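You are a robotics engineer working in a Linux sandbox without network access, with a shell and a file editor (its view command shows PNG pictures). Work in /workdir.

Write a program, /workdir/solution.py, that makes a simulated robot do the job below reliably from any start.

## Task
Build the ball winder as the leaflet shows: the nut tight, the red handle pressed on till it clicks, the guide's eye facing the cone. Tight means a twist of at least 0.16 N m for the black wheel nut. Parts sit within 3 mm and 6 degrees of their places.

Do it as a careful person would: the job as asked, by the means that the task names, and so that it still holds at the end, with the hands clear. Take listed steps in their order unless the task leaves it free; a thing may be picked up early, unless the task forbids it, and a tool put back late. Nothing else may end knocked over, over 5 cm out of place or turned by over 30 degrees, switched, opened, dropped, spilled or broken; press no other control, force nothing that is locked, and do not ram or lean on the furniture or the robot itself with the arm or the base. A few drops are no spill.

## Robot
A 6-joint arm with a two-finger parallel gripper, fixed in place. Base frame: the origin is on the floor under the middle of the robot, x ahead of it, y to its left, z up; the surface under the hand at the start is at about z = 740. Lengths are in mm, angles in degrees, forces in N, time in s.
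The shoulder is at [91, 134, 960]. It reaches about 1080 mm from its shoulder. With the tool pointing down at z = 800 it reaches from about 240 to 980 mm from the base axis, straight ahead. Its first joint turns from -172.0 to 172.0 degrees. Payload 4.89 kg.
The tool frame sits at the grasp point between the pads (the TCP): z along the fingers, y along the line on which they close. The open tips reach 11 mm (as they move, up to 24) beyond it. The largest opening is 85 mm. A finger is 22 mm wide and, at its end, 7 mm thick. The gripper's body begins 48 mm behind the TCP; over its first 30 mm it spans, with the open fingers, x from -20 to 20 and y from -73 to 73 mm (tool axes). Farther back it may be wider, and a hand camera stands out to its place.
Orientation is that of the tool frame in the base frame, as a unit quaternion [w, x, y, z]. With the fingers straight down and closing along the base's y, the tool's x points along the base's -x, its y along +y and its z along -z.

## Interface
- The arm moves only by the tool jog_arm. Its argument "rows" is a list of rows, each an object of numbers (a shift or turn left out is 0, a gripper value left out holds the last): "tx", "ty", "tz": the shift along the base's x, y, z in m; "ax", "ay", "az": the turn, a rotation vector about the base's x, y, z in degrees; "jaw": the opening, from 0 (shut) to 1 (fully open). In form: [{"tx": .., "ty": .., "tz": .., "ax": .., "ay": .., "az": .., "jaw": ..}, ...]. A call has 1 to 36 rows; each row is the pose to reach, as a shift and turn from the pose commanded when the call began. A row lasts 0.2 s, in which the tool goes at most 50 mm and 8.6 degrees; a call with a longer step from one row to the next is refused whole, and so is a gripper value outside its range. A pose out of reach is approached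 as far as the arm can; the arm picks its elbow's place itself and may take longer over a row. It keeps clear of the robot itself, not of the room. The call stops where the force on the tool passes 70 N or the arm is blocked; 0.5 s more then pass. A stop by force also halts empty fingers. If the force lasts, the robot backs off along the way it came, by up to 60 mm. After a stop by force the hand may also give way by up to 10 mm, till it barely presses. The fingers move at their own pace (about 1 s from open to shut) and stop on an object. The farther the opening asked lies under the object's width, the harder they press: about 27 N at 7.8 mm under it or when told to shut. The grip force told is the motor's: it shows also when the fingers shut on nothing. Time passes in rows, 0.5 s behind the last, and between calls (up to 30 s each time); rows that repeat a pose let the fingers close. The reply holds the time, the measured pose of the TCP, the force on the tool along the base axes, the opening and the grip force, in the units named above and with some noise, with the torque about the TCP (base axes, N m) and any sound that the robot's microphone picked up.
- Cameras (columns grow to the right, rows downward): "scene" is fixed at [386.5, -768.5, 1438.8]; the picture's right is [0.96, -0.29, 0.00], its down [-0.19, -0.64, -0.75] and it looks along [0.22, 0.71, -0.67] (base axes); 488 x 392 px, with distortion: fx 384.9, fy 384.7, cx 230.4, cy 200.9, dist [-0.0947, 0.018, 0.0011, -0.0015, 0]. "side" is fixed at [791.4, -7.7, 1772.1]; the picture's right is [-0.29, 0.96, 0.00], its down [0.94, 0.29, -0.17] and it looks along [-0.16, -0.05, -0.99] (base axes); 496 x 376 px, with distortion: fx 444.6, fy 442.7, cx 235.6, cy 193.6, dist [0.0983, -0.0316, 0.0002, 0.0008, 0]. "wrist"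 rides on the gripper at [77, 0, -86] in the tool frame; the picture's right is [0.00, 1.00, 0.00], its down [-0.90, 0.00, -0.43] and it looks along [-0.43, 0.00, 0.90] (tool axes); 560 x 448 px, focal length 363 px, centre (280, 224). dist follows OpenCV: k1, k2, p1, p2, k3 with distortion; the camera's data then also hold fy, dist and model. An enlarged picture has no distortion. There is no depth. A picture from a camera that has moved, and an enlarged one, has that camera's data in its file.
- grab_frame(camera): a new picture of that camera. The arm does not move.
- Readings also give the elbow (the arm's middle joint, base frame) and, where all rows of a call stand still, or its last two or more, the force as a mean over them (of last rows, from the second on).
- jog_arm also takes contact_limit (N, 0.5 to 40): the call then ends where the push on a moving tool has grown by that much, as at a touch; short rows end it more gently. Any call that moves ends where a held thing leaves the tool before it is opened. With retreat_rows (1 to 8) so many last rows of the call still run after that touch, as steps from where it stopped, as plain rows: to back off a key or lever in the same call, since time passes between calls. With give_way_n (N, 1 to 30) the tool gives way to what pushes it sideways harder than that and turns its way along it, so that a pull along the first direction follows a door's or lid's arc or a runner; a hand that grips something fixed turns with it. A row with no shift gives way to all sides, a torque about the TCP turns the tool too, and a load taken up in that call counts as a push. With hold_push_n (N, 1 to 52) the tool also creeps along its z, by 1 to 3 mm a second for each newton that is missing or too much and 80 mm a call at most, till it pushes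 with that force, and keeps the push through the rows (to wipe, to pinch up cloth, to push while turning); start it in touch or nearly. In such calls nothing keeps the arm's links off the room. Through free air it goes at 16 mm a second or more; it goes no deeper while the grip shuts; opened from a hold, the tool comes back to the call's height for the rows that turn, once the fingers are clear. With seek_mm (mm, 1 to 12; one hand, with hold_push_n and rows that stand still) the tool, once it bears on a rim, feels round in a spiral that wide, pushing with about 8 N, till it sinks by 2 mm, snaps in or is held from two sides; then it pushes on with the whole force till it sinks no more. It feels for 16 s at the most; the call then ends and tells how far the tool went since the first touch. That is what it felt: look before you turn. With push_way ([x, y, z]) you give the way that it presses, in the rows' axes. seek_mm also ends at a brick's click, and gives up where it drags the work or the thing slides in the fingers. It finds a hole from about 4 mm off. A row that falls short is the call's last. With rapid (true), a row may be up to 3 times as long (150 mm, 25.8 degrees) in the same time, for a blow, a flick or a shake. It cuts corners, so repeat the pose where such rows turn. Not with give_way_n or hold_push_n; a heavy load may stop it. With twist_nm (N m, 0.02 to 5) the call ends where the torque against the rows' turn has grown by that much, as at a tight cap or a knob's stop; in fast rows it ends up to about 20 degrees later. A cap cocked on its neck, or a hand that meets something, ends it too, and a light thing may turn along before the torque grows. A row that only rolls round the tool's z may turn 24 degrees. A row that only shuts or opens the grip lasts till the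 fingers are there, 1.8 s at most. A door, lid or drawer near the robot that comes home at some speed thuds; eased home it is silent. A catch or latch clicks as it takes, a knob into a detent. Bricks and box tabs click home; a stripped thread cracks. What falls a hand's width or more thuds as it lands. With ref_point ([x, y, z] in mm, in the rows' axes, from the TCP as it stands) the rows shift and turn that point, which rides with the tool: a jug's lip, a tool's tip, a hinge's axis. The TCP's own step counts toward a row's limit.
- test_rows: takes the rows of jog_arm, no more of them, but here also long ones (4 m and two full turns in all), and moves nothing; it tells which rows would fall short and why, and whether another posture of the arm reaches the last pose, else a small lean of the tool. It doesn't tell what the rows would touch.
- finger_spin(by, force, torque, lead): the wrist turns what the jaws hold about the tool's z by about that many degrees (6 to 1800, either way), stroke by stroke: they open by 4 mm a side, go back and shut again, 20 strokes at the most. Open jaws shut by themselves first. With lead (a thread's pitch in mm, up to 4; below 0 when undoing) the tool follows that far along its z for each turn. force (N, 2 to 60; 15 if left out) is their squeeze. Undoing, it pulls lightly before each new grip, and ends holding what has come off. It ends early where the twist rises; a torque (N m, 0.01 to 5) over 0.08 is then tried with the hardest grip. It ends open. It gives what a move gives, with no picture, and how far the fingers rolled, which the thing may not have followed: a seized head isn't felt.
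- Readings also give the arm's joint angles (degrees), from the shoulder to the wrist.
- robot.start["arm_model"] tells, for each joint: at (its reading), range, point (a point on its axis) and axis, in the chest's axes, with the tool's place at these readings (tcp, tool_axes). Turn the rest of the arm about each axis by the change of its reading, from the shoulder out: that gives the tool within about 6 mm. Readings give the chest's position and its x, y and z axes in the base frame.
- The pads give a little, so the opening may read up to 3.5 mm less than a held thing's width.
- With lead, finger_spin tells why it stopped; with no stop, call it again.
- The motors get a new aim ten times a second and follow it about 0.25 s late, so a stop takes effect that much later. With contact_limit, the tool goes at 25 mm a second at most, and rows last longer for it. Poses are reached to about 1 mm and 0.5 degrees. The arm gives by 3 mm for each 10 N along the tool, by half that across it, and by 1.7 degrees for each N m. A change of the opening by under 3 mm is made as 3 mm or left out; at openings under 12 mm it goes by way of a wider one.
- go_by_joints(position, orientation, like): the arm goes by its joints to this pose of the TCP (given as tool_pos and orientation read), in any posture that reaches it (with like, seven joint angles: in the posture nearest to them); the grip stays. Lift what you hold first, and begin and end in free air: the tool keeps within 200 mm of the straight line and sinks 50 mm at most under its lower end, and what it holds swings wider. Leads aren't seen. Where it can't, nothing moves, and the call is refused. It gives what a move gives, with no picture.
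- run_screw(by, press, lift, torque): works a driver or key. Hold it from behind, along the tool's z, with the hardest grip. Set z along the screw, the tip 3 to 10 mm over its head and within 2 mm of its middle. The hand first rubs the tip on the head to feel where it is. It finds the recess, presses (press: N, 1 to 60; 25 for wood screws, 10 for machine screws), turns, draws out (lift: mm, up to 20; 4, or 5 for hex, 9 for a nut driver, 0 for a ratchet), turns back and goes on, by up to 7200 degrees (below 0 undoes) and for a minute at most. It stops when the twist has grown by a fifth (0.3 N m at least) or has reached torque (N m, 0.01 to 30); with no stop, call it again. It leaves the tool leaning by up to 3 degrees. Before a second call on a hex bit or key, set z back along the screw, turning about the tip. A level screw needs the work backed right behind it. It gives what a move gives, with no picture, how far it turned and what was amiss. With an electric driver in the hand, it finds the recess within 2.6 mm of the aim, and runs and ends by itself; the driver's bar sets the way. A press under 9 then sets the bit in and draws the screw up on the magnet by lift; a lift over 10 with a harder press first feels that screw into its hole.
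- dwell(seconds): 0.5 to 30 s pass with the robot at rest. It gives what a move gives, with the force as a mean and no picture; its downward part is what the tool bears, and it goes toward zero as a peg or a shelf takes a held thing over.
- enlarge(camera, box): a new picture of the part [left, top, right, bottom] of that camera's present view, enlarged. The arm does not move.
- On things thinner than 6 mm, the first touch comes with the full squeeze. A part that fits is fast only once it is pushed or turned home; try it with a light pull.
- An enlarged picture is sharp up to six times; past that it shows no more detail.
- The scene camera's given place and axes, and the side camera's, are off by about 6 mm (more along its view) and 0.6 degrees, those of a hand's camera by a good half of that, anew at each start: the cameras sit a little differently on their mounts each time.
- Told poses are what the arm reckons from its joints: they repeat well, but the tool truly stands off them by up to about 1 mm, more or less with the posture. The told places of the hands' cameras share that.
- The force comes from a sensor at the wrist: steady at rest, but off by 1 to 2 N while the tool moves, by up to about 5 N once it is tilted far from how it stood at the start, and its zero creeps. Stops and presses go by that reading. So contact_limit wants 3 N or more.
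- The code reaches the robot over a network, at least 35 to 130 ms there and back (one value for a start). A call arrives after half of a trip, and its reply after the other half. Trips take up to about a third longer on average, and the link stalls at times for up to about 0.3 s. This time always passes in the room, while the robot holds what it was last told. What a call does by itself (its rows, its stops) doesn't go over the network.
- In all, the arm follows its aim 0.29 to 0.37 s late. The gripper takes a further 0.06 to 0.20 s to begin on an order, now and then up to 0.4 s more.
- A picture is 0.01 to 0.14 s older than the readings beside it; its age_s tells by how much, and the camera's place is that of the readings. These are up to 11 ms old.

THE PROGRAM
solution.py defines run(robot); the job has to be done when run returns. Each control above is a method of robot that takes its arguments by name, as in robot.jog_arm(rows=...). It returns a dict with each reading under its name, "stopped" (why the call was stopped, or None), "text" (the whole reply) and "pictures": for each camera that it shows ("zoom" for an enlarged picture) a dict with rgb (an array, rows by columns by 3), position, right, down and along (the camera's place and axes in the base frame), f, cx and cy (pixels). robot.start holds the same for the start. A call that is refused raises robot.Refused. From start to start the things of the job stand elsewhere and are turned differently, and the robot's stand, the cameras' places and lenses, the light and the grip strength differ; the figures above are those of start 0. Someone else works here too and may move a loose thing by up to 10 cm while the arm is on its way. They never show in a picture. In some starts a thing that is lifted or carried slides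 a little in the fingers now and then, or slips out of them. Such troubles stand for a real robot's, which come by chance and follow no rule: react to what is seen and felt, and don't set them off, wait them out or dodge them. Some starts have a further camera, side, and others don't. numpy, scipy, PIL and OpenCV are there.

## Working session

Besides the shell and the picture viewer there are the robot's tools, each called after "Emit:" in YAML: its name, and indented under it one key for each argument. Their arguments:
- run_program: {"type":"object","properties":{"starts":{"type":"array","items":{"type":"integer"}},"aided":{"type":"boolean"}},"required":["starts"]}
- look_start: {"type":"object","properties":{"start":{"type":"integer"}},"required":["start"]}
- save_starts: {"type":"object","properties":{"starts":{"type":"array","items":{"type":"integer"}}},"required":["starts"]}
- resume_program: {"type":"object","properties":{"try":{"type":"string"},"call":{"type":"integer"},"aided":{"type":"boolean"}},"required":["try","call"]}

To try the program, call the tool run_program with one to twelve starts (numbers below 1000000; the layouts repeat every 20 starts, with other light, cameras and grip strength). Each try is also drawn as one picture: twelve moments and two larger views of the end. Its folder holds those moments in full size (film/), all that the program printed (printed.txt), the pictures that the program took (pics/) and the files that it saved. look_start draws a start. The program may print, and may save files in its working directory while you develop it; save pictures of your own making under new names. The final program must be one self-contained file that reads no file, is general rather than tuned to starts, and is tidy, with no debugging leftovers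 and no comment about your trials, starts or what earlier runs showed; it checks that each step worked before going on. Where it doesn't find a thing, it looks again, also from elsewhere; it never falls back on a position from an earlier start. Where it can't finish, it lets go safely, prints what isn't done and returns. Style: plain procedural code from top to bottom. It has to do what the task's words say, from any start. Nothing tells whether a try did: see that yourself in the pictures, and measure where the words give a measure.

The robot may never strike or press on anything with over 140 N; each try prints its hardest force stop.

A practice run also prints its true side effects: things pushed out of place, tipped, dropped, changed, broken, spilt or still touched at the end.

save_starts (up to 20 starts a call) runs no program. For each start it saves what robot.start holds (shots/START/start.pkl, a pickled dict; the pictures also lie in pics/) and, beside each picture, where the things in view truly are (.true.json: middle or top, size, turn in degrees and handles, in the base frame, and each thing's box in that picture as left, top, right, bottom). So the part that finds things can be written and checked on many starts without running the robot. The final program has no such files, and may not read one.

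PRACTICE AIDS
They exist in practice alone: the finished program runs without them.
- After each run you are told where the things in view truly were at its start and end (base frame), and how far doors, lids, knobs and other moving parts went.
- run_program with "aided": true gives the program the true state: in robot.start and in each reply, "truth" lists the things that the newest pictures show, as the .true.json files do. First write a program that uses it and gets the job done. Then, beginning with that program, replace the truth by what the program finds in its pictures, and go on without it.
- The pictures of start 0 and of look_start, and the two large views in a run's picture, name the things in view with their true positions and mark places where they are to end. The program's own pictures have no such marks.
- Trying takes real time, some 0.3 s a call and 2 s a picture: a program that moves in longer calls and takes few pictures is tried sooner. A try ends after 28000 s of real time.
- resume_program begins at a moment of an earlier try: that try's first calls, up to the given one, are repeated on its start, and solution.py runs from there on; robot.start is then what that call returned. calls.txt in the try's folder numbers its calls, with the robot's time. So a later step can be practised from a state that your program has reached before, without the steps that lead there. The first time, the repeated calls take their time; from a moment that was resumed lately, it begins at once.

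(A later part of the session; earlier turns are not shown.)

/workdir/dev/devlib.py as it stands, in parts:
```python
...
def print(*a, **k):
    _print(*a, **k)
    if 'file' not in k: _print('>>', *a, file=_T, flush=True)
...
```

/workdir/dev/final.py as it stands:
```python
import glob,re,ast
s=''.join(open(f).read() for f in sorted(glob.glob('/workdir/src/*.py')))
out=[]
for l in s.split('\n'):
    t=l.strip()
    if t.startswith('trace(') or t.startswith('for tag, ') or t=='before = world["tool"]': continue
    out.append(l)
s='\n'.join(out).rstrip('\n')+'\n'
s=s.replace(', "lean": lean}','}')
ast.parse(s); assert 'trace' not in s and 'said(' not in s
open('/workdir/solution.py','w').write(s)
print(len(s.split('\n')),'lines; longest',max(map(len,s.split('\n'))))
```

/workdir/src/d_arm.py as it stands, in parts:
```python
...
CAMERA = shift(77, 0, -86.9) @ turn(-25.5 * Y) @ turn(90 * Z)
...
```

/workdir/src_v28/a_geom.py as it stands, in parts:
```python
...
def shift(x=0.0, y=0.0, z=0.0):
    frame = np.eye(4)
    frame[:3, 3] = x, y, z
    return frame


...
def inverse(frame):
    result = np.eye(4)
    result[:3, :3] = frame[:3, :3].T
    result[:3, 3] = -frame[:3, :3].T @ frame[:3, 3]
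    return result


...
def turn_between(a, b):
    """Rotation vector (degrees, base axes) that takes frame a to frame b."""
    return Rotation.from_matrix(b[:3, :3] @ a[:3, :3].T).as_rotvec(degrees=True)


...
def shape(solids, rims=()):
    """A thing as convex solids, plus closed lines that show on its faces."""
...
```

Emit:
run_program:
  starts: [46,52,53,55,56,57,58,59]

```text
start 46: the program ran to its end; ended at 642 s after 225 calls; force stops 0; side effects: none; picture: runs/029_start46/film.png
truly, at the start (base frame, mm): brass bush middle [461.0, 138.0, 745.0], turned 83.0 degrees; brass bush middle [616.0, 149.0, 745.0], turned -92.0 degrees; drive wheel middle [784.0, -401.0, 758.0], turned -1.0 degrees; slanted spindle head middle [907.0, 252.0, 776.0], turned 156.0 degrees; winding cone middle [727.0, 164.0, 783.0], turned 50.0 degrees; yarn guide middle [475.0, -82.0, 796.0], turned 118.0 degrees; black wheel nut middle [446.0, -420.0, 747.0], turned 25.0 degrees; red crank handle middle [703.0, -271.0, 752.0], turned -166.0 degrees
truly, at the end (base frame, mm): brass bush middle [684.0, -31.0, 763.0], turned 68.0 degrees; brass bush middle [684.0, -120.0, 763.0], turned -121.0 degrees; drive wheel middle [684.0, -120.0, 786.0], turned -89.0 degrees; slanted spindle head middle [684.0, -32.0, 804.0], turned -90.0 degrees; winding cone middle [684.0, -16.0, 850.0], turned 49.0 degrees; yarn guide middle [684.0, 52.0, 800.0], turned 90.0 degrees; black wheel nut middle [684.0, -120.0, 806.0], turned 58.0 degrees; red crank handle middle [685.0, -162.0, 808.0], turned -149.0 degrees; ball winder leaflet middle [939.0, -43.0, 873.0], turned -96.0 degrees
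Trouble: forced drop of bush.
Trouble: forced drop of nut.
Trouble: forced drop of handle.
The ball winder is built.

start 52: the program ran to its end; ended at 955 s after 374 calls; force stops 0; side effects: none; picture: runs/029_start52/film.png
truly, at the start (base frame, mm): brass bush middle [496.0, 203.0, 745.0], turned -128.0 degrees; brass bush middle [793.0, 257.0, 745.0], turned -68.0 degrees; drive wheel middle [806.0, -184.0, 758.0], turned 31.0 degrees; slanted spindle head middle [887.0, 216.0, 776.0], turned 59.0 degrees; winding cone middle [805.0, 439.0, 783.0], turned -47.0 degrees; yarn guide middle [658.0, -352.0, 796.0], turned 87.0 degrees; black wheel nut middle [596.0, -189.0, 747.0], turned 15.0 degrees; red crank handle middle [672.0, -116.0, 752.0], turned 101.0 degrees
truly, at the end (base frame, mm): brass bush middle [784.0, -20.0, 763.0], turned -149.0 degrees; brass bush middle [784.0, 69.0, 763.0], turned -83.0 degrees; drive wheel middle [784.0, -20.0, 786.0], turned -90.0 degrees; slanted spindle head middle [784.0, 68.0, 804.0], turned -91.0 degrees; winding cone middle [784.0, 83.0, 850.0], turned -62.0 degrees; yarn guide middle [783.0, 152.0, 800.0], turned -90.0 degrees; black wheel nut middle [784.0, -20.0, 806.0], turned 23.0 degrees; red crank handle middle [784.0, -62.0, 808.0], turned -147.0 degrees; ball winder leaflet middle [1050.0, 101.0, 873.0], turned -94.0 degrees
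Trouble: forced drop of bush.
Trouble: the spindle's bush is not on its place.
Trouble: forced drop of wheel.
Trouble: forced drop of nut.
Trouble: forced drop of guide.
Trouble: the guide is not on its place.
The ball winder is built.

start 53: the program ran to its end; ended at 660 s after 239 calls; force stops 0; side effects: none; picture: runs/029_start53/film.png
truly, at the start (base frame, mm): brass bush middle [855.0, 43.0, 745.0], turned -7.0 degrees; brass bush middle [862.0, 240.0, 745.0], turned -53.0 degrees; drive wheel middle [771.0, -251.0, 758.0], turned 24.0 degrees; slanted spindle head middle [527.0, 100.0, 776.0], turned 149.0 degrees; winding cone middle [781.0, 171.0, 783.0], turned 26.0 degrees; yarn guide middle [503.0, -153.0, 796.0], turned 36.0 degrees; black wheel nut middle [621.0, 35.0, 747.0], turned -112.0 degrees; red crank handle middle [845.0, -481.0, 752.0], turned 161.0 degrees
truly, at the end (base frame, mm): brass bush middle [734.0, -70.0, 763.0], turned -24.0 degrees; brass bush middle [734.0, 18.0, 763.0], turned -68.0 degrees; drive wheel middle [734.0, -70.0, 786.0], turned -89.0 degrees; slanted spindle head middle [734.0, 19.0, 804.0], turned -90.0 degrees; winding cone middle [735.0, 34.0, 850.0], turned 23.0 degrees; yarn guide middle [734.0, 102.0, 800.0], turned -89.0 degrees; black wheel nut middle [734.0, -70.0, 806.0], turned -98.0 degrees; red crank handle middle [735.0, -112.0, 808.0], turned -162.0 degrees; ball winder leaflet middle [1022.0, -24.0, 873.0], turned -93.0 degrees
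Trouble: forced drop of bush.
Trouble: the spindle's bush is not on its place.
Trouble: the nut is not where it was.
The ball winder is built.

start 55: the program ran to its end; ended at 846 s after 304 calls; force stops 0; side effects: none; picture: runs/029_start55/film.png
truly, at the start (base frame, mm): brass bush middle [783.0, 78.0, 745.0], turned -173.0 degrees; brass bush middle [491.0, 285.0, 745.0], turned 15.0 degrees; drive wheel middle [506.0, -11.0, 758.0], turned 121.0 degrees; slanted spindle head middle [770.0, 279.0, 776.0], turned -22.0 degrees; winding cone middle [650.0, 218.0, 783.0], turned -117.0 degrees; yarn guide middle [721.0, -297.0, 796.0], turned 44.0 degrees; black wheel nut middle [773.0, -68.0, 747.0], turned 135.0 degrees; red crank handle middle [540.0, -215.0, 752.0], turned -167.0 degrees
truly, at the end (base frame, mm): brass bush middle [684.0, -70.0, 763.0], turned 173.0 degrees; brass bush middle [684.0, 18.0, 763.0], turned -15.0 degrees; drive wheel middle [684.0, -70.0, 786.0], turned -89.0 degrees; slanted spindle head middle [684.0, 18.0, 804.0], turned -89.0 degrees; winding cone middle [683.0, 34.0, 850.0], turned 158.0 degrees; yarn guide middle [684.0, 102.0, 800.0], turned -90.0 degrees; black wheel nut middle [684.0, -70.0, 806.0], turned 127.0 degrees; red crank handle middle [685.0, -112.0, 808.0], turned 86.0 degrees; ball winder leaflet middle [936.0, -115.0, 873.0], turned -89.0 degrees
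Trouble: the spindle has slipped out of the fingers.
Trouble: forced drop of cone.
Trouble: forced drop of handle.
The ball winder is built.

start 56: the program ran to its end; ended at 661 s after 236 calls; force stops 0; side effects: none; picture: runs/029_start56/film.png
truly, at the start (base frame, mm): brass bush middle [844.0, -37.0, 745.0], turned -132.0 degrees; brass bush middle [580.0, -33.0, 745.0], turned -159.0 degrees; drive wheel middle [741.0, -279.0, 758.0], turned 176.0 degrees; slanted spindle head middle [845.0, 188.0, 776.0], turned 78.0 degrees; winding cone middle [786.0, 277.0, 783.0], turned 3.0 degrees; yarn guide middle [913.0, -368.0, 796.0], turned -120.0 degrees; black wheel nut middle [625.0, -284.0, 747.0], turned -28.0 degrees; red crank handle middle [511.0, -36.0, 752.0], turned -130.0 degrees; drilled offcut middle [694.0, -405.0, 751.0], turned -90.0 degrees
truly, at the end (base frame, mm): brass bush middle [734.0, 18.0, 763.0], turned -133.0 degrees; brass bush middle [734.0, -70.0, 763.0], turned -155.0 degrees; drive wheel middle [734.0, -70.0, 786.0], turned -88.0 degrees; slanted spindle head middle [734.0, 19.0, 804.0], turned -91.0 degrees; winding cone middle [735.0, 34.0, 850.0], turned -12.0 degrees; yarn guide middle [734.0, 102.0, 800.0], turned -90.0 degrees; black wheel nut middle [734.0, -70.0, 806.0], turned -4.0 degrees; red crank handle middle [735.0, -112.0, 808.0], turned -84.0 degrees; ball winder leaflet middle [1036.0, 51.0, 873.0], turned -91.0 degrees
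Trouble: forced drop of bush.
Trouble: forced drop of bush.
Trouble: forced drop of nut.
Trouble: the spindle has slipped out of the fingers.
Trouble: forced drop of handle.
The ball winder is built.

start 57: the program ran to its end; ended at 877 s after 342 calls; force stops 0; side effects: none; picture: runs/029_start57/film.png
truly, at the start (base frame, mm): brass bush middle [861.0, 293.0, 745.0], turned -116.0 degrees; brass bush middle [813.0, 387.0, 745.0], turned -8.0 degrees; drive wheel middle [738.0, -216.0, 758.0], turned -107.0 degrees; slanted spindle head middle [554.0, 44.0, 776.0], turned -180.0 degrees; winding cone middle [727.0, 250.0, 783.0], turned -114.0 degrees; yarn guide middle [669.0, -457.0, 796.0], turned -136.0 degrees; black wheel nut middle [767.0, 80.0, 747.0], turned 72.0 degrees; red crank handle middle [454.0, -278.0, 752.0], turned -122.0 degrees; drilled offcut middle [644.0, -355.0, 751.0], turned -90.0 degrees
truly, at the end (base frame, mm): brass bush middle [684.0, -20.0, 763.0], turned -143.0 degrees; brass bush middle [684.0, 69.0, 763.0], turned -24.0 degrees; drive wheel middle [684.0, -20.0, 786.0], turned -90.0 degrees; slanted spindle head middle [684.0, 68.0, 804.0], turned -90.0 degrees; winding cone middle [684.0, 84.0, 850.0], turned -138.0 degrees; yarn guide middle [684.0, 152.0, 800.0], turned -90.0 degrees; black wheel nut middle [684.0, -20.0, 806.0], turned 44.0 degrees; red crank handle middle [684.0, -62.0, 808.0], turned -162.0 degrees; ball winder leaflet middle [953.0, 26.0, 873.0], turned -94.0 degrees
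Trouble: forced drop of bush.
Trouble: the spindle's bush is not on its place.
Trouble: forced drop of nut.
Trouble: forced drop of cone.
Trouble: forced drop of guide.
Trouble: the guide is not on its place.
The ball winder is built.

start 58: the program ran to its end; ended at 887 s after 348 calls; force stops 0; side effects: none; picture: runs/029_start58/film.png
truly, at the start (base frame, mm): brass bush middle [528.0, 13.0, 745.0], turned -165.0 degrees; brass bush middle [593.0, 252.0, 745.0], turned 104.0 degrees; drive wheel middle [673.0, -244.0, 758.0], turned 92.0 degrees; slanted spindle head middle [543.0, 76.0, 776.0], turned 98.0 degrees; winding cone middle [726.0, 206.0, 783.0], turned 54.0 degrees; yarn guide middle [713.0, -507.0, 796.0], turned -68.0 degrees; black wheel nut middle [567.0, -78.0, 747.0], turned 145.0 degrees; red crank handle middle [545.0, -186.0, 752.0], turned -41.0 degrees; ball winder leaflet middle [978.0, -39.0, 873.0], turned -86.0 degrees
truly, at the end (base frame, mm): brass bush middle [684.0, 19.0, 763.0], turned 166.0 degrees; brass bush middle [684.0, -70.0, 763.0], turned 65.0 degrees; drive wheel middle [684.0, -70.0, 786.0], turned -88.0 degrees; slanted spindle head middle [684.0, 18.0, 804.0], turned -89.0 degrees; winding cone middle [684.0, 34.0, 850.0], turned 51.0 degrees; yarn guide middle [684.0, 102.0, 800.0], turned 90.0 degrees; black wheel nut middle [684.0, -70.0, 806.0], turned 159.0 degrees; red crank handle middle [686.0, -112.0, 808.0], turned -158.0 degrees; ball winder leaflet middle [978.0, -39.0, 873.0], turned -86.0 degrees
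Trouble: forced drop of bush.
Trouble: the bush has slipped out of the fingers.
Trouble: the wheel has slipped out of the fingers.
Trouble: forced drop of spindle.
Trouble: forced drop of guide.
Trouble: the guide is not on its place.
The ball winder is built.

start 59: the program ran to its end; ended at 968 s after 396 calls; force stops 0; side effects: bw handle on the floor; picture: runs/029_start59/film.png
truly, at the start (base frame, mm): brass bush middle [920.0, 341.0, 745.0], turned -103.0 degrees; brass bush middle [672.0, -66.0, 745.0], turned 35.0 degrees; drive wheel middle [839.0, -255.0, 758.0], turned -89.0 degrees; slanted spindle head middle [707.0, 160.0, 776.0], turned 8.0 degrees; winding cone middle [849.0, 206.0, 783.0], turned 163.0 degrees; yarn guide middle [758.0, -106.0, 796.0], turned -22.0 degrees; black wheel nut middle [837.0, -483.0, 747.0], turned 68.0 degrees; red crank handle middle [717.0, -283.0, 752.0], turned 52.0 degrees
truly, at the end (base frame, mm): brass bush middle [834.0, -70.0, 763.0], turned -132.0 degrees; brass bush middle [834.0, 18.0, 763.0], turned 35.0 degrees; drive wheel middle [834.0, -70.0, 786.0], turned -90.0 degrees; slanted spindle head middle [834.0, 18.0, 804.0], turned -89.0 degrees; winding cone middle [834.0, 33.0, 850.0], turned 164.0 degrees; yarn guide middle [593.0, -135.0, 796.0], turned -14.0 degrees; black wheel nut middle [834.0, -70.0, 806.0], turned 101.0 degrees; red crank handle middle [86.0, -283.0, 12.0], turned -76.0 degrees
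Trouble: forced drop of bush.
Trouble: forced drop of nut.
Trouble: forced drop of handle.
Trouble: no handle is to be seen.
Trouble: no handle is to be seen.
Trouble: no handle is to be seen.
Trouble: no handle is to be seen.
Not done: handle, guide.
```

```bash
cd /workdir && grep -n -i "handle\|FORCED" runs/029_start59/trace.txt | cut -c1-220 | head -20; grep -h "FORCED handle\|SLIP handle" -A4 runs/0*/trace.txt | cut -c1-170 | grep -i "FORCED\|SLIP \|located\|examined" | head -70
```

```text
9:    examined handle 0.77 0.9 [733.80 -261.57 751.03 | yaw -127.9 tilt 88.0>-128] #19
29:    FORCED bush [-4.50 -51.37 87.30 | yaw 0.1 tilt 0.1>26] #33
30:>> Trouble: forced drop of bush.
61:    FORCED nut [-0.26 -55.65 87.00 | yaw 0.1 tilt 0.3>127] #51
62:>> Trouble: forced drop of nut.
108:    PLAN handle 37 -120 -45 [714.59 -286.25 768.11 | yaw 52.1 tilt 137.0>52] #71
109:    look again handle [-0.27  0.01 -0.  ] [733.53 -261.55 751.67 | yaw -127.5 tilt 88.0>-127] 1.0 #72
110:    gripped handle 22.0 34.7 [11.97 0.46 33.09 | yaw -68.2 tilt 134.9>180] #72
111:    FORCED handle [-10.83 -107.85 82.65 | yaw -99.0 tilt 10.5>-60] #72
112:>> Trouble: forced drop of handle.
114:>> Trouble: no handle is to be seen.
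116:>> Trouble: no handle is to be seen.
118:>> Trouble: no handle is to be seen.
120:>> Trouble: no handle is to be seen.
122:>> Not done: handle, guide.
    FORCED handle [-127.67 -125.60 32.95 | yaw -161.1 tilt 73.7>-72] #1116
>> Trying again: forced drop of handle.
    examined handle 0.86 0.98 [611.18 -159.42 751.11 | yaw -89.4 tilt 88.0>-89] #1118
    FORCED handle [-11.00 -94.43 68.72 | yaw -92.2 tilt 5.1>-21] #80
>> Trouble: forced drop of handle.
    examined handle 0.67 0.86 [676.57 -185.91 751.64 | yaw -132.7 tilt 88.0>-133] #82
    FORCED handle [-135.70 -118.60 25.20 | yaw -71.2 tilt 58.6>44] #70
>> Trouble: forced drop of handle.
    examined handle 0.73 0.99 [621.92 -60.84 751.22 | yaw 48.2 tilt 88.0>48] #72
    SLIP handle [485.61 -235.64 871.74 | yaw 46.8 tilt 88.6>34] F: [1.0, -0.8, 0.7] | row 16: the held thing left the tool #90
    examined handle 0.79 0.83 [424.34 -309.25 751.55 | yaw -145.9 tilt 88.0>-146] #92
    FORCED handle [-7.05 -208.68 96.43 | yaw -79.8 tilt 85.3>13] #83
>> Trouble: forced drop of handle.
    examined handle 0.63 1.0 [539.24 -277.10 750.11 | yaw 6.4 tilt 88.0>6] #85
    FORCED handle [-0.63 -96.98 97.60 | yaw -90.0 tilt 0.2>-64] #69
>> Trouble: forced drop of handle.
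    examined handle 0.68 0.0 None #71
    FORCED handle [-225.05 12.39 89.62 | yaw -40.5 tilt 65.8>88] #95
>> Trouble: forced drop of handle.
    examined handle 0.78 1.0 [631.82 111.56 749.97 | yaw -141.4 tilt 88.0>-141] #97
    FORCED handle [-107.94 -163.32 83.62 | yaw -96.3 tilt 55.5>7] #86
>> Trouble: forced drop of handle.
    examined handle 0.84 1.0 [809.68 -209.48 750.51 | yaw 95.8 tilt 88.0>96] #88
    FORCED handle [0.51 -97.45 73.01 | yaw -90.0 tilt 0.3>134] #74
>> Trouble: forced drop of handle.
    examined handle 0.76 0.81 [602.81 -132.06 751.37 | yaw -158.9 tilt 88.0>-159] #76
    FORCED handle [-142.27 -64.31 84.22 | yaw -68.3 tilt 49.2>75] #69
>> Trouble: forced drop of handle.
    examined handle 0.58 0.97 [506.63 -33.87 750.74 | yaw -8.9 tilt 88.0>-9] #71
    FORCED handle [-72.44 -95.14 93.75 | yaw 5.3 tilt 78.6>108] #82
>> Trouble: forced drop of handle.
    FORCED handle [-132.15 -132.97 93.55 | yaw -164.3 tilt 76.3>-74] #79
>> Trouble: forced drop of handle.
    examined handle 0.85 1.0 [607.95 -167.92 751.01 | yaw -92.2 tilt 88.0>-92] #81
    SLIP handle [552.32 -192.05 850.96 | yaw -162.3 tilt 75.1>-73] F: [1.7, 1.2, -1.4] | heard: thud | row 15: the held thing left the tool #64
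    examined handle 0.83 0.99 [586.73 -125.51 750.77 | yaw -54.6 tilt 88.0>-55] #66
    FORCED handle [-168.15 -31.10 90.74 | yaw -31.6 tilt 70.5>81] #137
>> Trouble: forced drop of handle.
    examined handle 0.68 1.0 [632.66 71.05 750.01 | yaw -105.0 tilt 88.0>-105] #139
    FORCED handle [-0.71 -97.18 73.07 | yaw -90.1 tilt 0.2>130] #79
>> Trouble: forced drop of handle.
    examined handle 0.74 1.0 [580.42 -177.94 751.45 | yaw 40.5 tilt 88.0>40] #81
    SLIP handle [727.63 -50.98 847.38 | yaw 173.3 tilt 56.5>-111] F: [0.7, 0.1, 0.2] | heard: thud | row 24: the held thing left the tool #81
    examined handle 0.8 1.0 [744.43 -186.04 751.26 | yaw 82.9 tilt 88.0>83] #83
    FORCED handle [-1.36 -97.73 72.99 | yaw -91.6 tilt 0.2>154] #75
>> Trouble: forced drop of handle.
    examined handle 0.66 0.9 [551.39 -135.41 751.19 | yaw -136.0 tilt 88.0>-136] #77
    SLIP handle [670.14 -57.60 854.37 | yaw 117.8 tilt 80.8>-152] F: [0.4, 0.4, -0.2] | row 15: the held thing left the tool #72
    examined handle 0.85 1.0 [796.76 -161.46 751.27 | yaw -144.2 tilt 88.0>-144] #74
    FORCED handle [4.39 -113.91 84.74 | yaw -88.5 tilt 14.7>73] #91
>> Trouble: forced drop of handle.
    examined handle 0.67 1.0 [593.54 602.61 751.62 | yaw 166.5 tilt 88.0>167] #93
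    FORCED handle [-2.40 -97.27 72.55 | yaw -92.7 tilt 0.1>-127] #58
>> Trouble: forced drop of handle.
    examined handle 0.82 1.0 [606.62 -180.81 751.45 | yaw 24.5 tilt 88.0>24] #60
    SLIP handle [621.61 62.74 856.97 | yaw 126.2 tilt 90.0>-144] F: [1.0, -1.1, 0.0] | row 13: the held thing left the tool #73
    examined handle 0.81 0.9 [638.51 87.34 750.77 | yaw -3.0 tilt 88.0>-3] #75
    FORCED handle [-11.95 -91.34 82.85 | yaw -100.1 tilt 8.3>-64] #58
>> Trouble: forced drop of handle.
    examined handle 0.79 0.98 [558.54 -153.67 751.10 | yaw 28.6 tilt 88.0>29] #60
    FORCED handle [-141.71 -18.42 99.25 | yaw 145.6 tilt 85.2>-124] #118
>> Trouble: forced drop of handle.
    examined handle 0.75 0.99 [703.59 -96.74 751.67 | yaw -110.0 tilt 88.0>-110] #120
    FORCED handle [-0.35 -97.42 83.80 | yaw -90.0 tilt 0.2>-17] #60
>> Trouble: forced drop of handle.
    examined handle 0.83 0.0 None #62
    FORCED handle [-96.82 -154.79 82.19 | yaw -97.3 tilt 49.8>6] #87
>> Trouble: forced drop of handle.
    examined handle 0.71 0.79 [590.22 -189.95 751.37 | yaw -162.7 tilt 88.0>-163] #89
    FORCED handle [-198.40 -51.61 90.26 | yaw -59.3 tilt 72.1>44] #65
```

View /workdir/runs/029_start59/film.png

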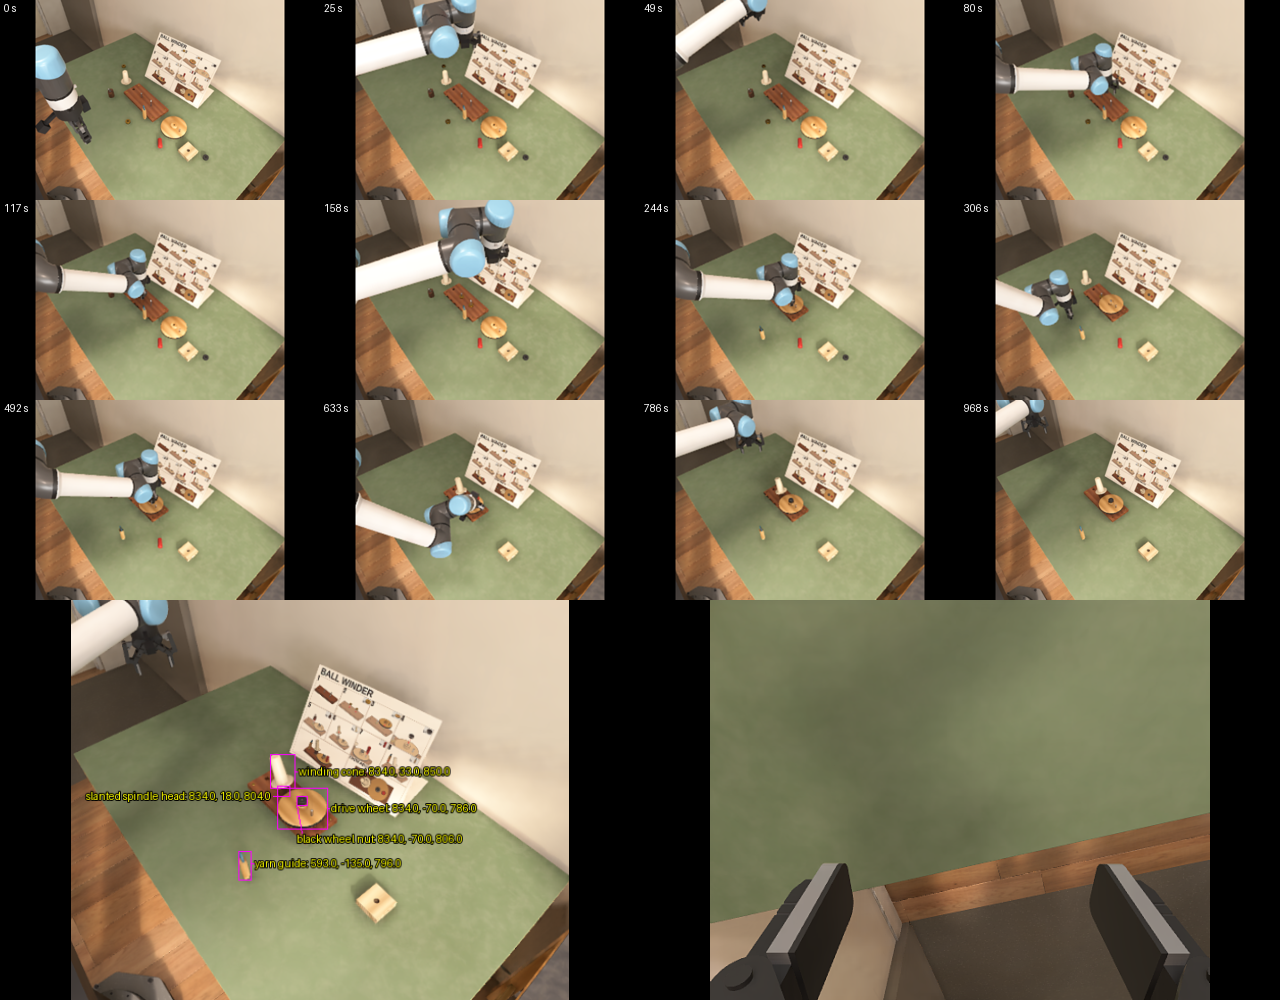

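Emit:
save_starts:
  starts: [900001,900022,900043,900064,900085,900106,900127,900148,900169,900190,900211,900232,900253,900274,900295,900316,900337,900358,900379,900400]

```text
shots/900001: start.pkl, pics/000_scene.true.json, pics/000_wrist.true.json, pics/000_side.true.json
shots/900022: start.pkl, pics/000_scene.true.json, pics/000_wrist.true.json, pics/000_side.true.json
shots/900043: start.pkl, pics/000_scene.true.json, pics/000_wrist.true.json, pics/000_side.true.json
shots/900064: start.pkl, pics/000_scene.true.json, pics/000_wrist.true.json, pics/000_side.true.json
shots/900085: start.pkl, pics/000_scene.true.json, pics/000_wrist.true.json, pics/000_side.true.json
shots/900106: start.pkl, pics/000_scene.true.json, pics/000_wrist.true.json, pics/000_side.true.json
shots/900127: start.pkl, pics/000_scene.true.json, pics/000_wrist.true.json, pics/000_side.true.json
shots/900148: start.pkl, pics/000_scene.true.json, pics/000_wrist.true.json, pics/000_side.true.json
shots/900169: start.pkl, pics/000_scene.true.json, pics/000_wrist.true.json, pics/000_side.true.json
shots/900190: start.pkl, pics/000_scene.true.json, pics/000_wrist.true.json, pics/000_side.true.json
shots/900211: start.pkl, pics/000_scene.true.json, pics/000_wrist.true.json, pics/000_side.true.json
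shots/900232: start.pkl, pics/000_scene.true.json, pics/000_wrist.true.json, pics/000_side.true.json
shots/900253: start.pkl, pics/000_scene.true.json, pics/000_wrist.true.json, pics/000_side.true.json
shots/900274: start.pkl, pics/000_scene.true.json, pics/000_wrist.true.json, pics/000_side.true.json
shots/900295: start.pkl, pics/000_scene.true.json, pics/000_wrist.true.json, pics/000_side.true.json
shots/900316: start.pkl, pics/000_scene.true.json, pics/000_wrist.true.json, pics/000_side.true.json
shots/900337: start.pkl, pics/000_scene.true.json, pics/000_wrist.true.json, pics/000_side.true.json
shots/900358: start.pkl, pics/000_scene.true.json, pics/000_wrist.true.json, pics/000_side.true.json
shots/900379: start.pkl, pics/000_scene.true.json, pics/000_wrist.true.json, pics/000_side.true.json
shots/900400: start.pkl, pics/000_scene.true.json, pics/000_wrist.true.json, pics/000_side.true.json
```

```bash
cd /workdir && python3 dev/final.py && awk 'length>120{print FILENAME":"FNR": "length}' src/*.py | tr '\n' ' '; python3 -m pyflakes solution.py 2>&1 | head
```

```text
1751 lines; longest 137
src/b_kit.py:42: 126 src/d_arm.py:87: 124 src/e_see.py:93: 135 src/e_see.py:150: 125 src/e_see.py:185: 123 src/f_find.py:44: 122 src/f_find.py:177: 125 src/f_find.py:224: 122 src/f_find.py:284: 128 src/g_grip.py:15: 121 src/g_grip.py:132: 126 src/g_grip.py:185: 124 src/g_grip.py:217: 128 src/g_grip.py:240: 124 src/g_grip.py:271: 124 src/g_grip.py:282: 122 src/g_grip.py:302: 125 src/h_job.py:78: 123 src/h_job.py:149: 121 src/h_job.py:155: 131 src/h_job.py:158: 137 src/y_world.py:6: 123 
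python3.13: No module named pyflakes
```

```bash
cd /workdir && cat > dev/x10.py <<'E'
exec(open('/workdir/dev/load.py').read())
for d in sorted(glob.glob('/workdir/shots/9*')):
    s=pickle.load(open(d+'/start.pkl','rb'))
    p=s['pictures']['wrist']
    told=shift(*p['position']); told[:3,:3]=np.column_stack([p[k] for k in ('right','down','along')])
    w,x,y,z=s['orientation']; T=shift(*s['tool_pos']); T[:3,:3]=Rotation.from_quat([x,y,z,w]).as_matrix()
    M=inverse(T@CAMERA)@told
    am=s['arm_model']
    j=am['joints'] if isinstance(am,dict) and 'joints' in am else am
    th=[t for f in glob.glob(d+'/pics/*.true.json') for t in json.load(open(f))['things']]
    bz=[t['centre'][2] for t in th if 'bush' in t['name']]
    print(d[-6:],np.round(M[:3,3],1),np.round(turn_between(np.eye(4),M),2),p['f'],p['cx'],p['cy'],p['rgb'].shape[:2],'dist' in p,np.round(s['tool_pos']),s['chest position'] if 'chest position' in s else '',list(s['pictures']),set(bz))
print(j if not isinstance(j,list) else j[:2])
E
python3 dev/x10.py | cut -c1-260
```

```text
hots/9 [1.2 0.2 0.2] [-0.03 -0.04  0.02] 363.3 280.0 224.0 (448, 560) False [ 553.  -92. 1074.] [0.0, 0.1, 960.0] ['scene', 'wrist', 'side'] {745.0}
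900001 [-0.8  0.4 -0.1] [-0.15 -0.03  0.07] 363.3 280.0 224.0 (448, 560) False [ 406. -214. 1007.] [-0.2, -0.2, 960.2] ['scene', 'wrist', 'side'] {745.0}
900022 [ 0.8 -0.5 -0.4] [-0.01 -0.02 -0.02] 363.3 280.0 224.0 (448, 560) False [ 602.  150. 1054.] [0.0, 0.2, 960.0] ['scene', 'wrist', 'side'] {745.0}
900043 [-1.  -0.5 -0.5] [-0.02  0.01  0.01] 363.3 280.0 224.0 (448, 560) False [ 375. -221. 1077.] [0.1, 0.0, 960.1] ['scene', 'wrist', 'side'] {745.0}
900064 [0.9 0.4 0.2] [-0.09  0.02 -0.01] 363.3 280.0 224.0 (448, 560) False [ 477.  378. 1045.] [-0.1, -0.0, 959.9] ['scene', 'wrist', 'side'] {745.0}
900085 [-0.9  0.7  0.3] [0.09 0.07 0.01] 363.3 280.0 224.0 (448, 560) False [ 560.  -32. 1043.] [-0.2, 0.1, 960.0] ['scene', 'wrist', 'side'] {745.0}
900106 [ 0.9 -0.3 -0.5] [0.05 0.13 0.05] 363.3 280.0 224.0 (448, 560) False [ 495. -401. 1065.] [0.1, -0.0, 960.0] ['scene', 'wrist', 'side'] {745.0}
900127 [1.2 0.9 0.3] [-0.02 -0.    0.06] 363.3 280.0 224.0 (448, 560) False [ 511. -137. 1071.] [-0.2, 0.2, 960.0] ['scene', 'wrist', 'side'] {745.0}
900148 [0.6 0.8 0.3] [0.01 0.04 0.08] 363.3 280.0 224.0 (448, 560) False [ 481.  285. 1107.] [0.1, -0.0, 960.2] ['scene', 'wrist', 'side'] {745.0}
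900169 [-0.3 -0.2 -0.5] [ 0.08 -0.01  0.02] 363.3 280.0 224.0 (448, 560) False [ 498.  215. 1107.] [0.1, -0.1, 959.9] ['scene', 'wrist', 'side'] {745.0}
900190 [-0.5 -1.1 -0.3] [-0.15 -0.07 -0.  ] 363.3 280.0 224.0 (448, 560) False [ 607.  138. 1073.] [0.0, -0.1, 960.0] ['scene', 'wrist', 'side'] {745.0}
900211 [-0.1 -0.6 -0.2] [ 0.04  0.04 -0.12] 363.3 280.0 224.0 (448, 560) False [ 437.  -96. 1050.] [-0.0, -0.0, 960.0] ['scene', 'wrist', 'side'] {745.0}
900232 [ 0.5 -0.8 -0.4] [-0.05 -0.02  0.01] 363.3 280.0 224.0 (448, 560) False [ 458. -180. 1043.] [0.0, -0.1, 960.1] ['scene', 'wrist', 'side'] {745.0}
900253 [-0.6  0.9  0.5] [ 0.15 -0.04 -0.06] 363.3 280.0 224.0 (448, 560) False [ 424. -314. 1099.] [-0.1, 0.2, 960.1] ['scene', 'wrist', 'side'] {745.0}
900274 [-1.   0.5  0.3] [ 0.01 -0.05  0.02] 363.3 280.0 224.0 (448, 560) False [ 144.  439. 1082.] [-0.0, 0.1, 960.2] ['scene', 'wrist', 'side'] {745.0}
900295 [-0.4 -1.2 -0.6] [-0.02  0.04 -0.02] 363.3 280.0 224.0 (448, 560) False [ 474.  -64. 1044.] [-0.0, 0.0, 960.0] ['scene', 'wrist', 'side'] {745.0}
900316 [-0.6 -0.8 -0.4] [-0.01 -0.07  0.01] 363.3 280.0 224.0 (448, 560) False [ 581.  177. 1072.] [-0.1, -0.1, 960.0] ['scene', 'wrist', 'side'] {745.0}
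900337 [-0.2  1.   0.5] [ 0.01 -0.12 -0.07] 363.3 280.0 224.0 (448, 560) False [ 592. -116. 1083.] [-0.1, 0.2, 959.7] ['scene', 'wrist', 'side'] {745.0}
900358 [ 0.8 -0.6 -0.5] [ 0.01 -0.02  0.04] 363.3 280.0 224.0 (448, 560) False [ 546. -115. 1066.] [-0.1, 0.1, 960.1] ['scene', 'wrist', 'side'] {745.0}
900379 [-0.2 -0.8 -0.8] [ 0.02  0.12 -0.02] 363.3 280.0 224.0 (448, 560) False [ 465. -234. 1078.] [0.0, 0.0, 960.0] ['scene', 'wrist', 'side'] {745.0}
900400 [-1.1  0.8  0.5] [ 0.02  0.04 -0.04] 363.3 280.0 224.0 (448, 560) False [ 558.  -53. 1080.] [0.2, 0.1, 960.1] ['scene', 'wrist', 'side'] {745.0}
{'at': [-21.62, -0.59, 0.0, 99.81, 99.24, 90.01, -21.62], 'range': [[-170.0, 170.0], [-95.0, 112.0], [0.0, 0.0], [2.0, 164.0], [-66.0, 273.0], [-170.0, 170.0], [-175.0, 175.0]], 'point': [[60.0, 0.0, 0.0], [110.9, 128.3, 0.0], [110.9, 128.3, 0.0], [58.5, 8.1, 
```

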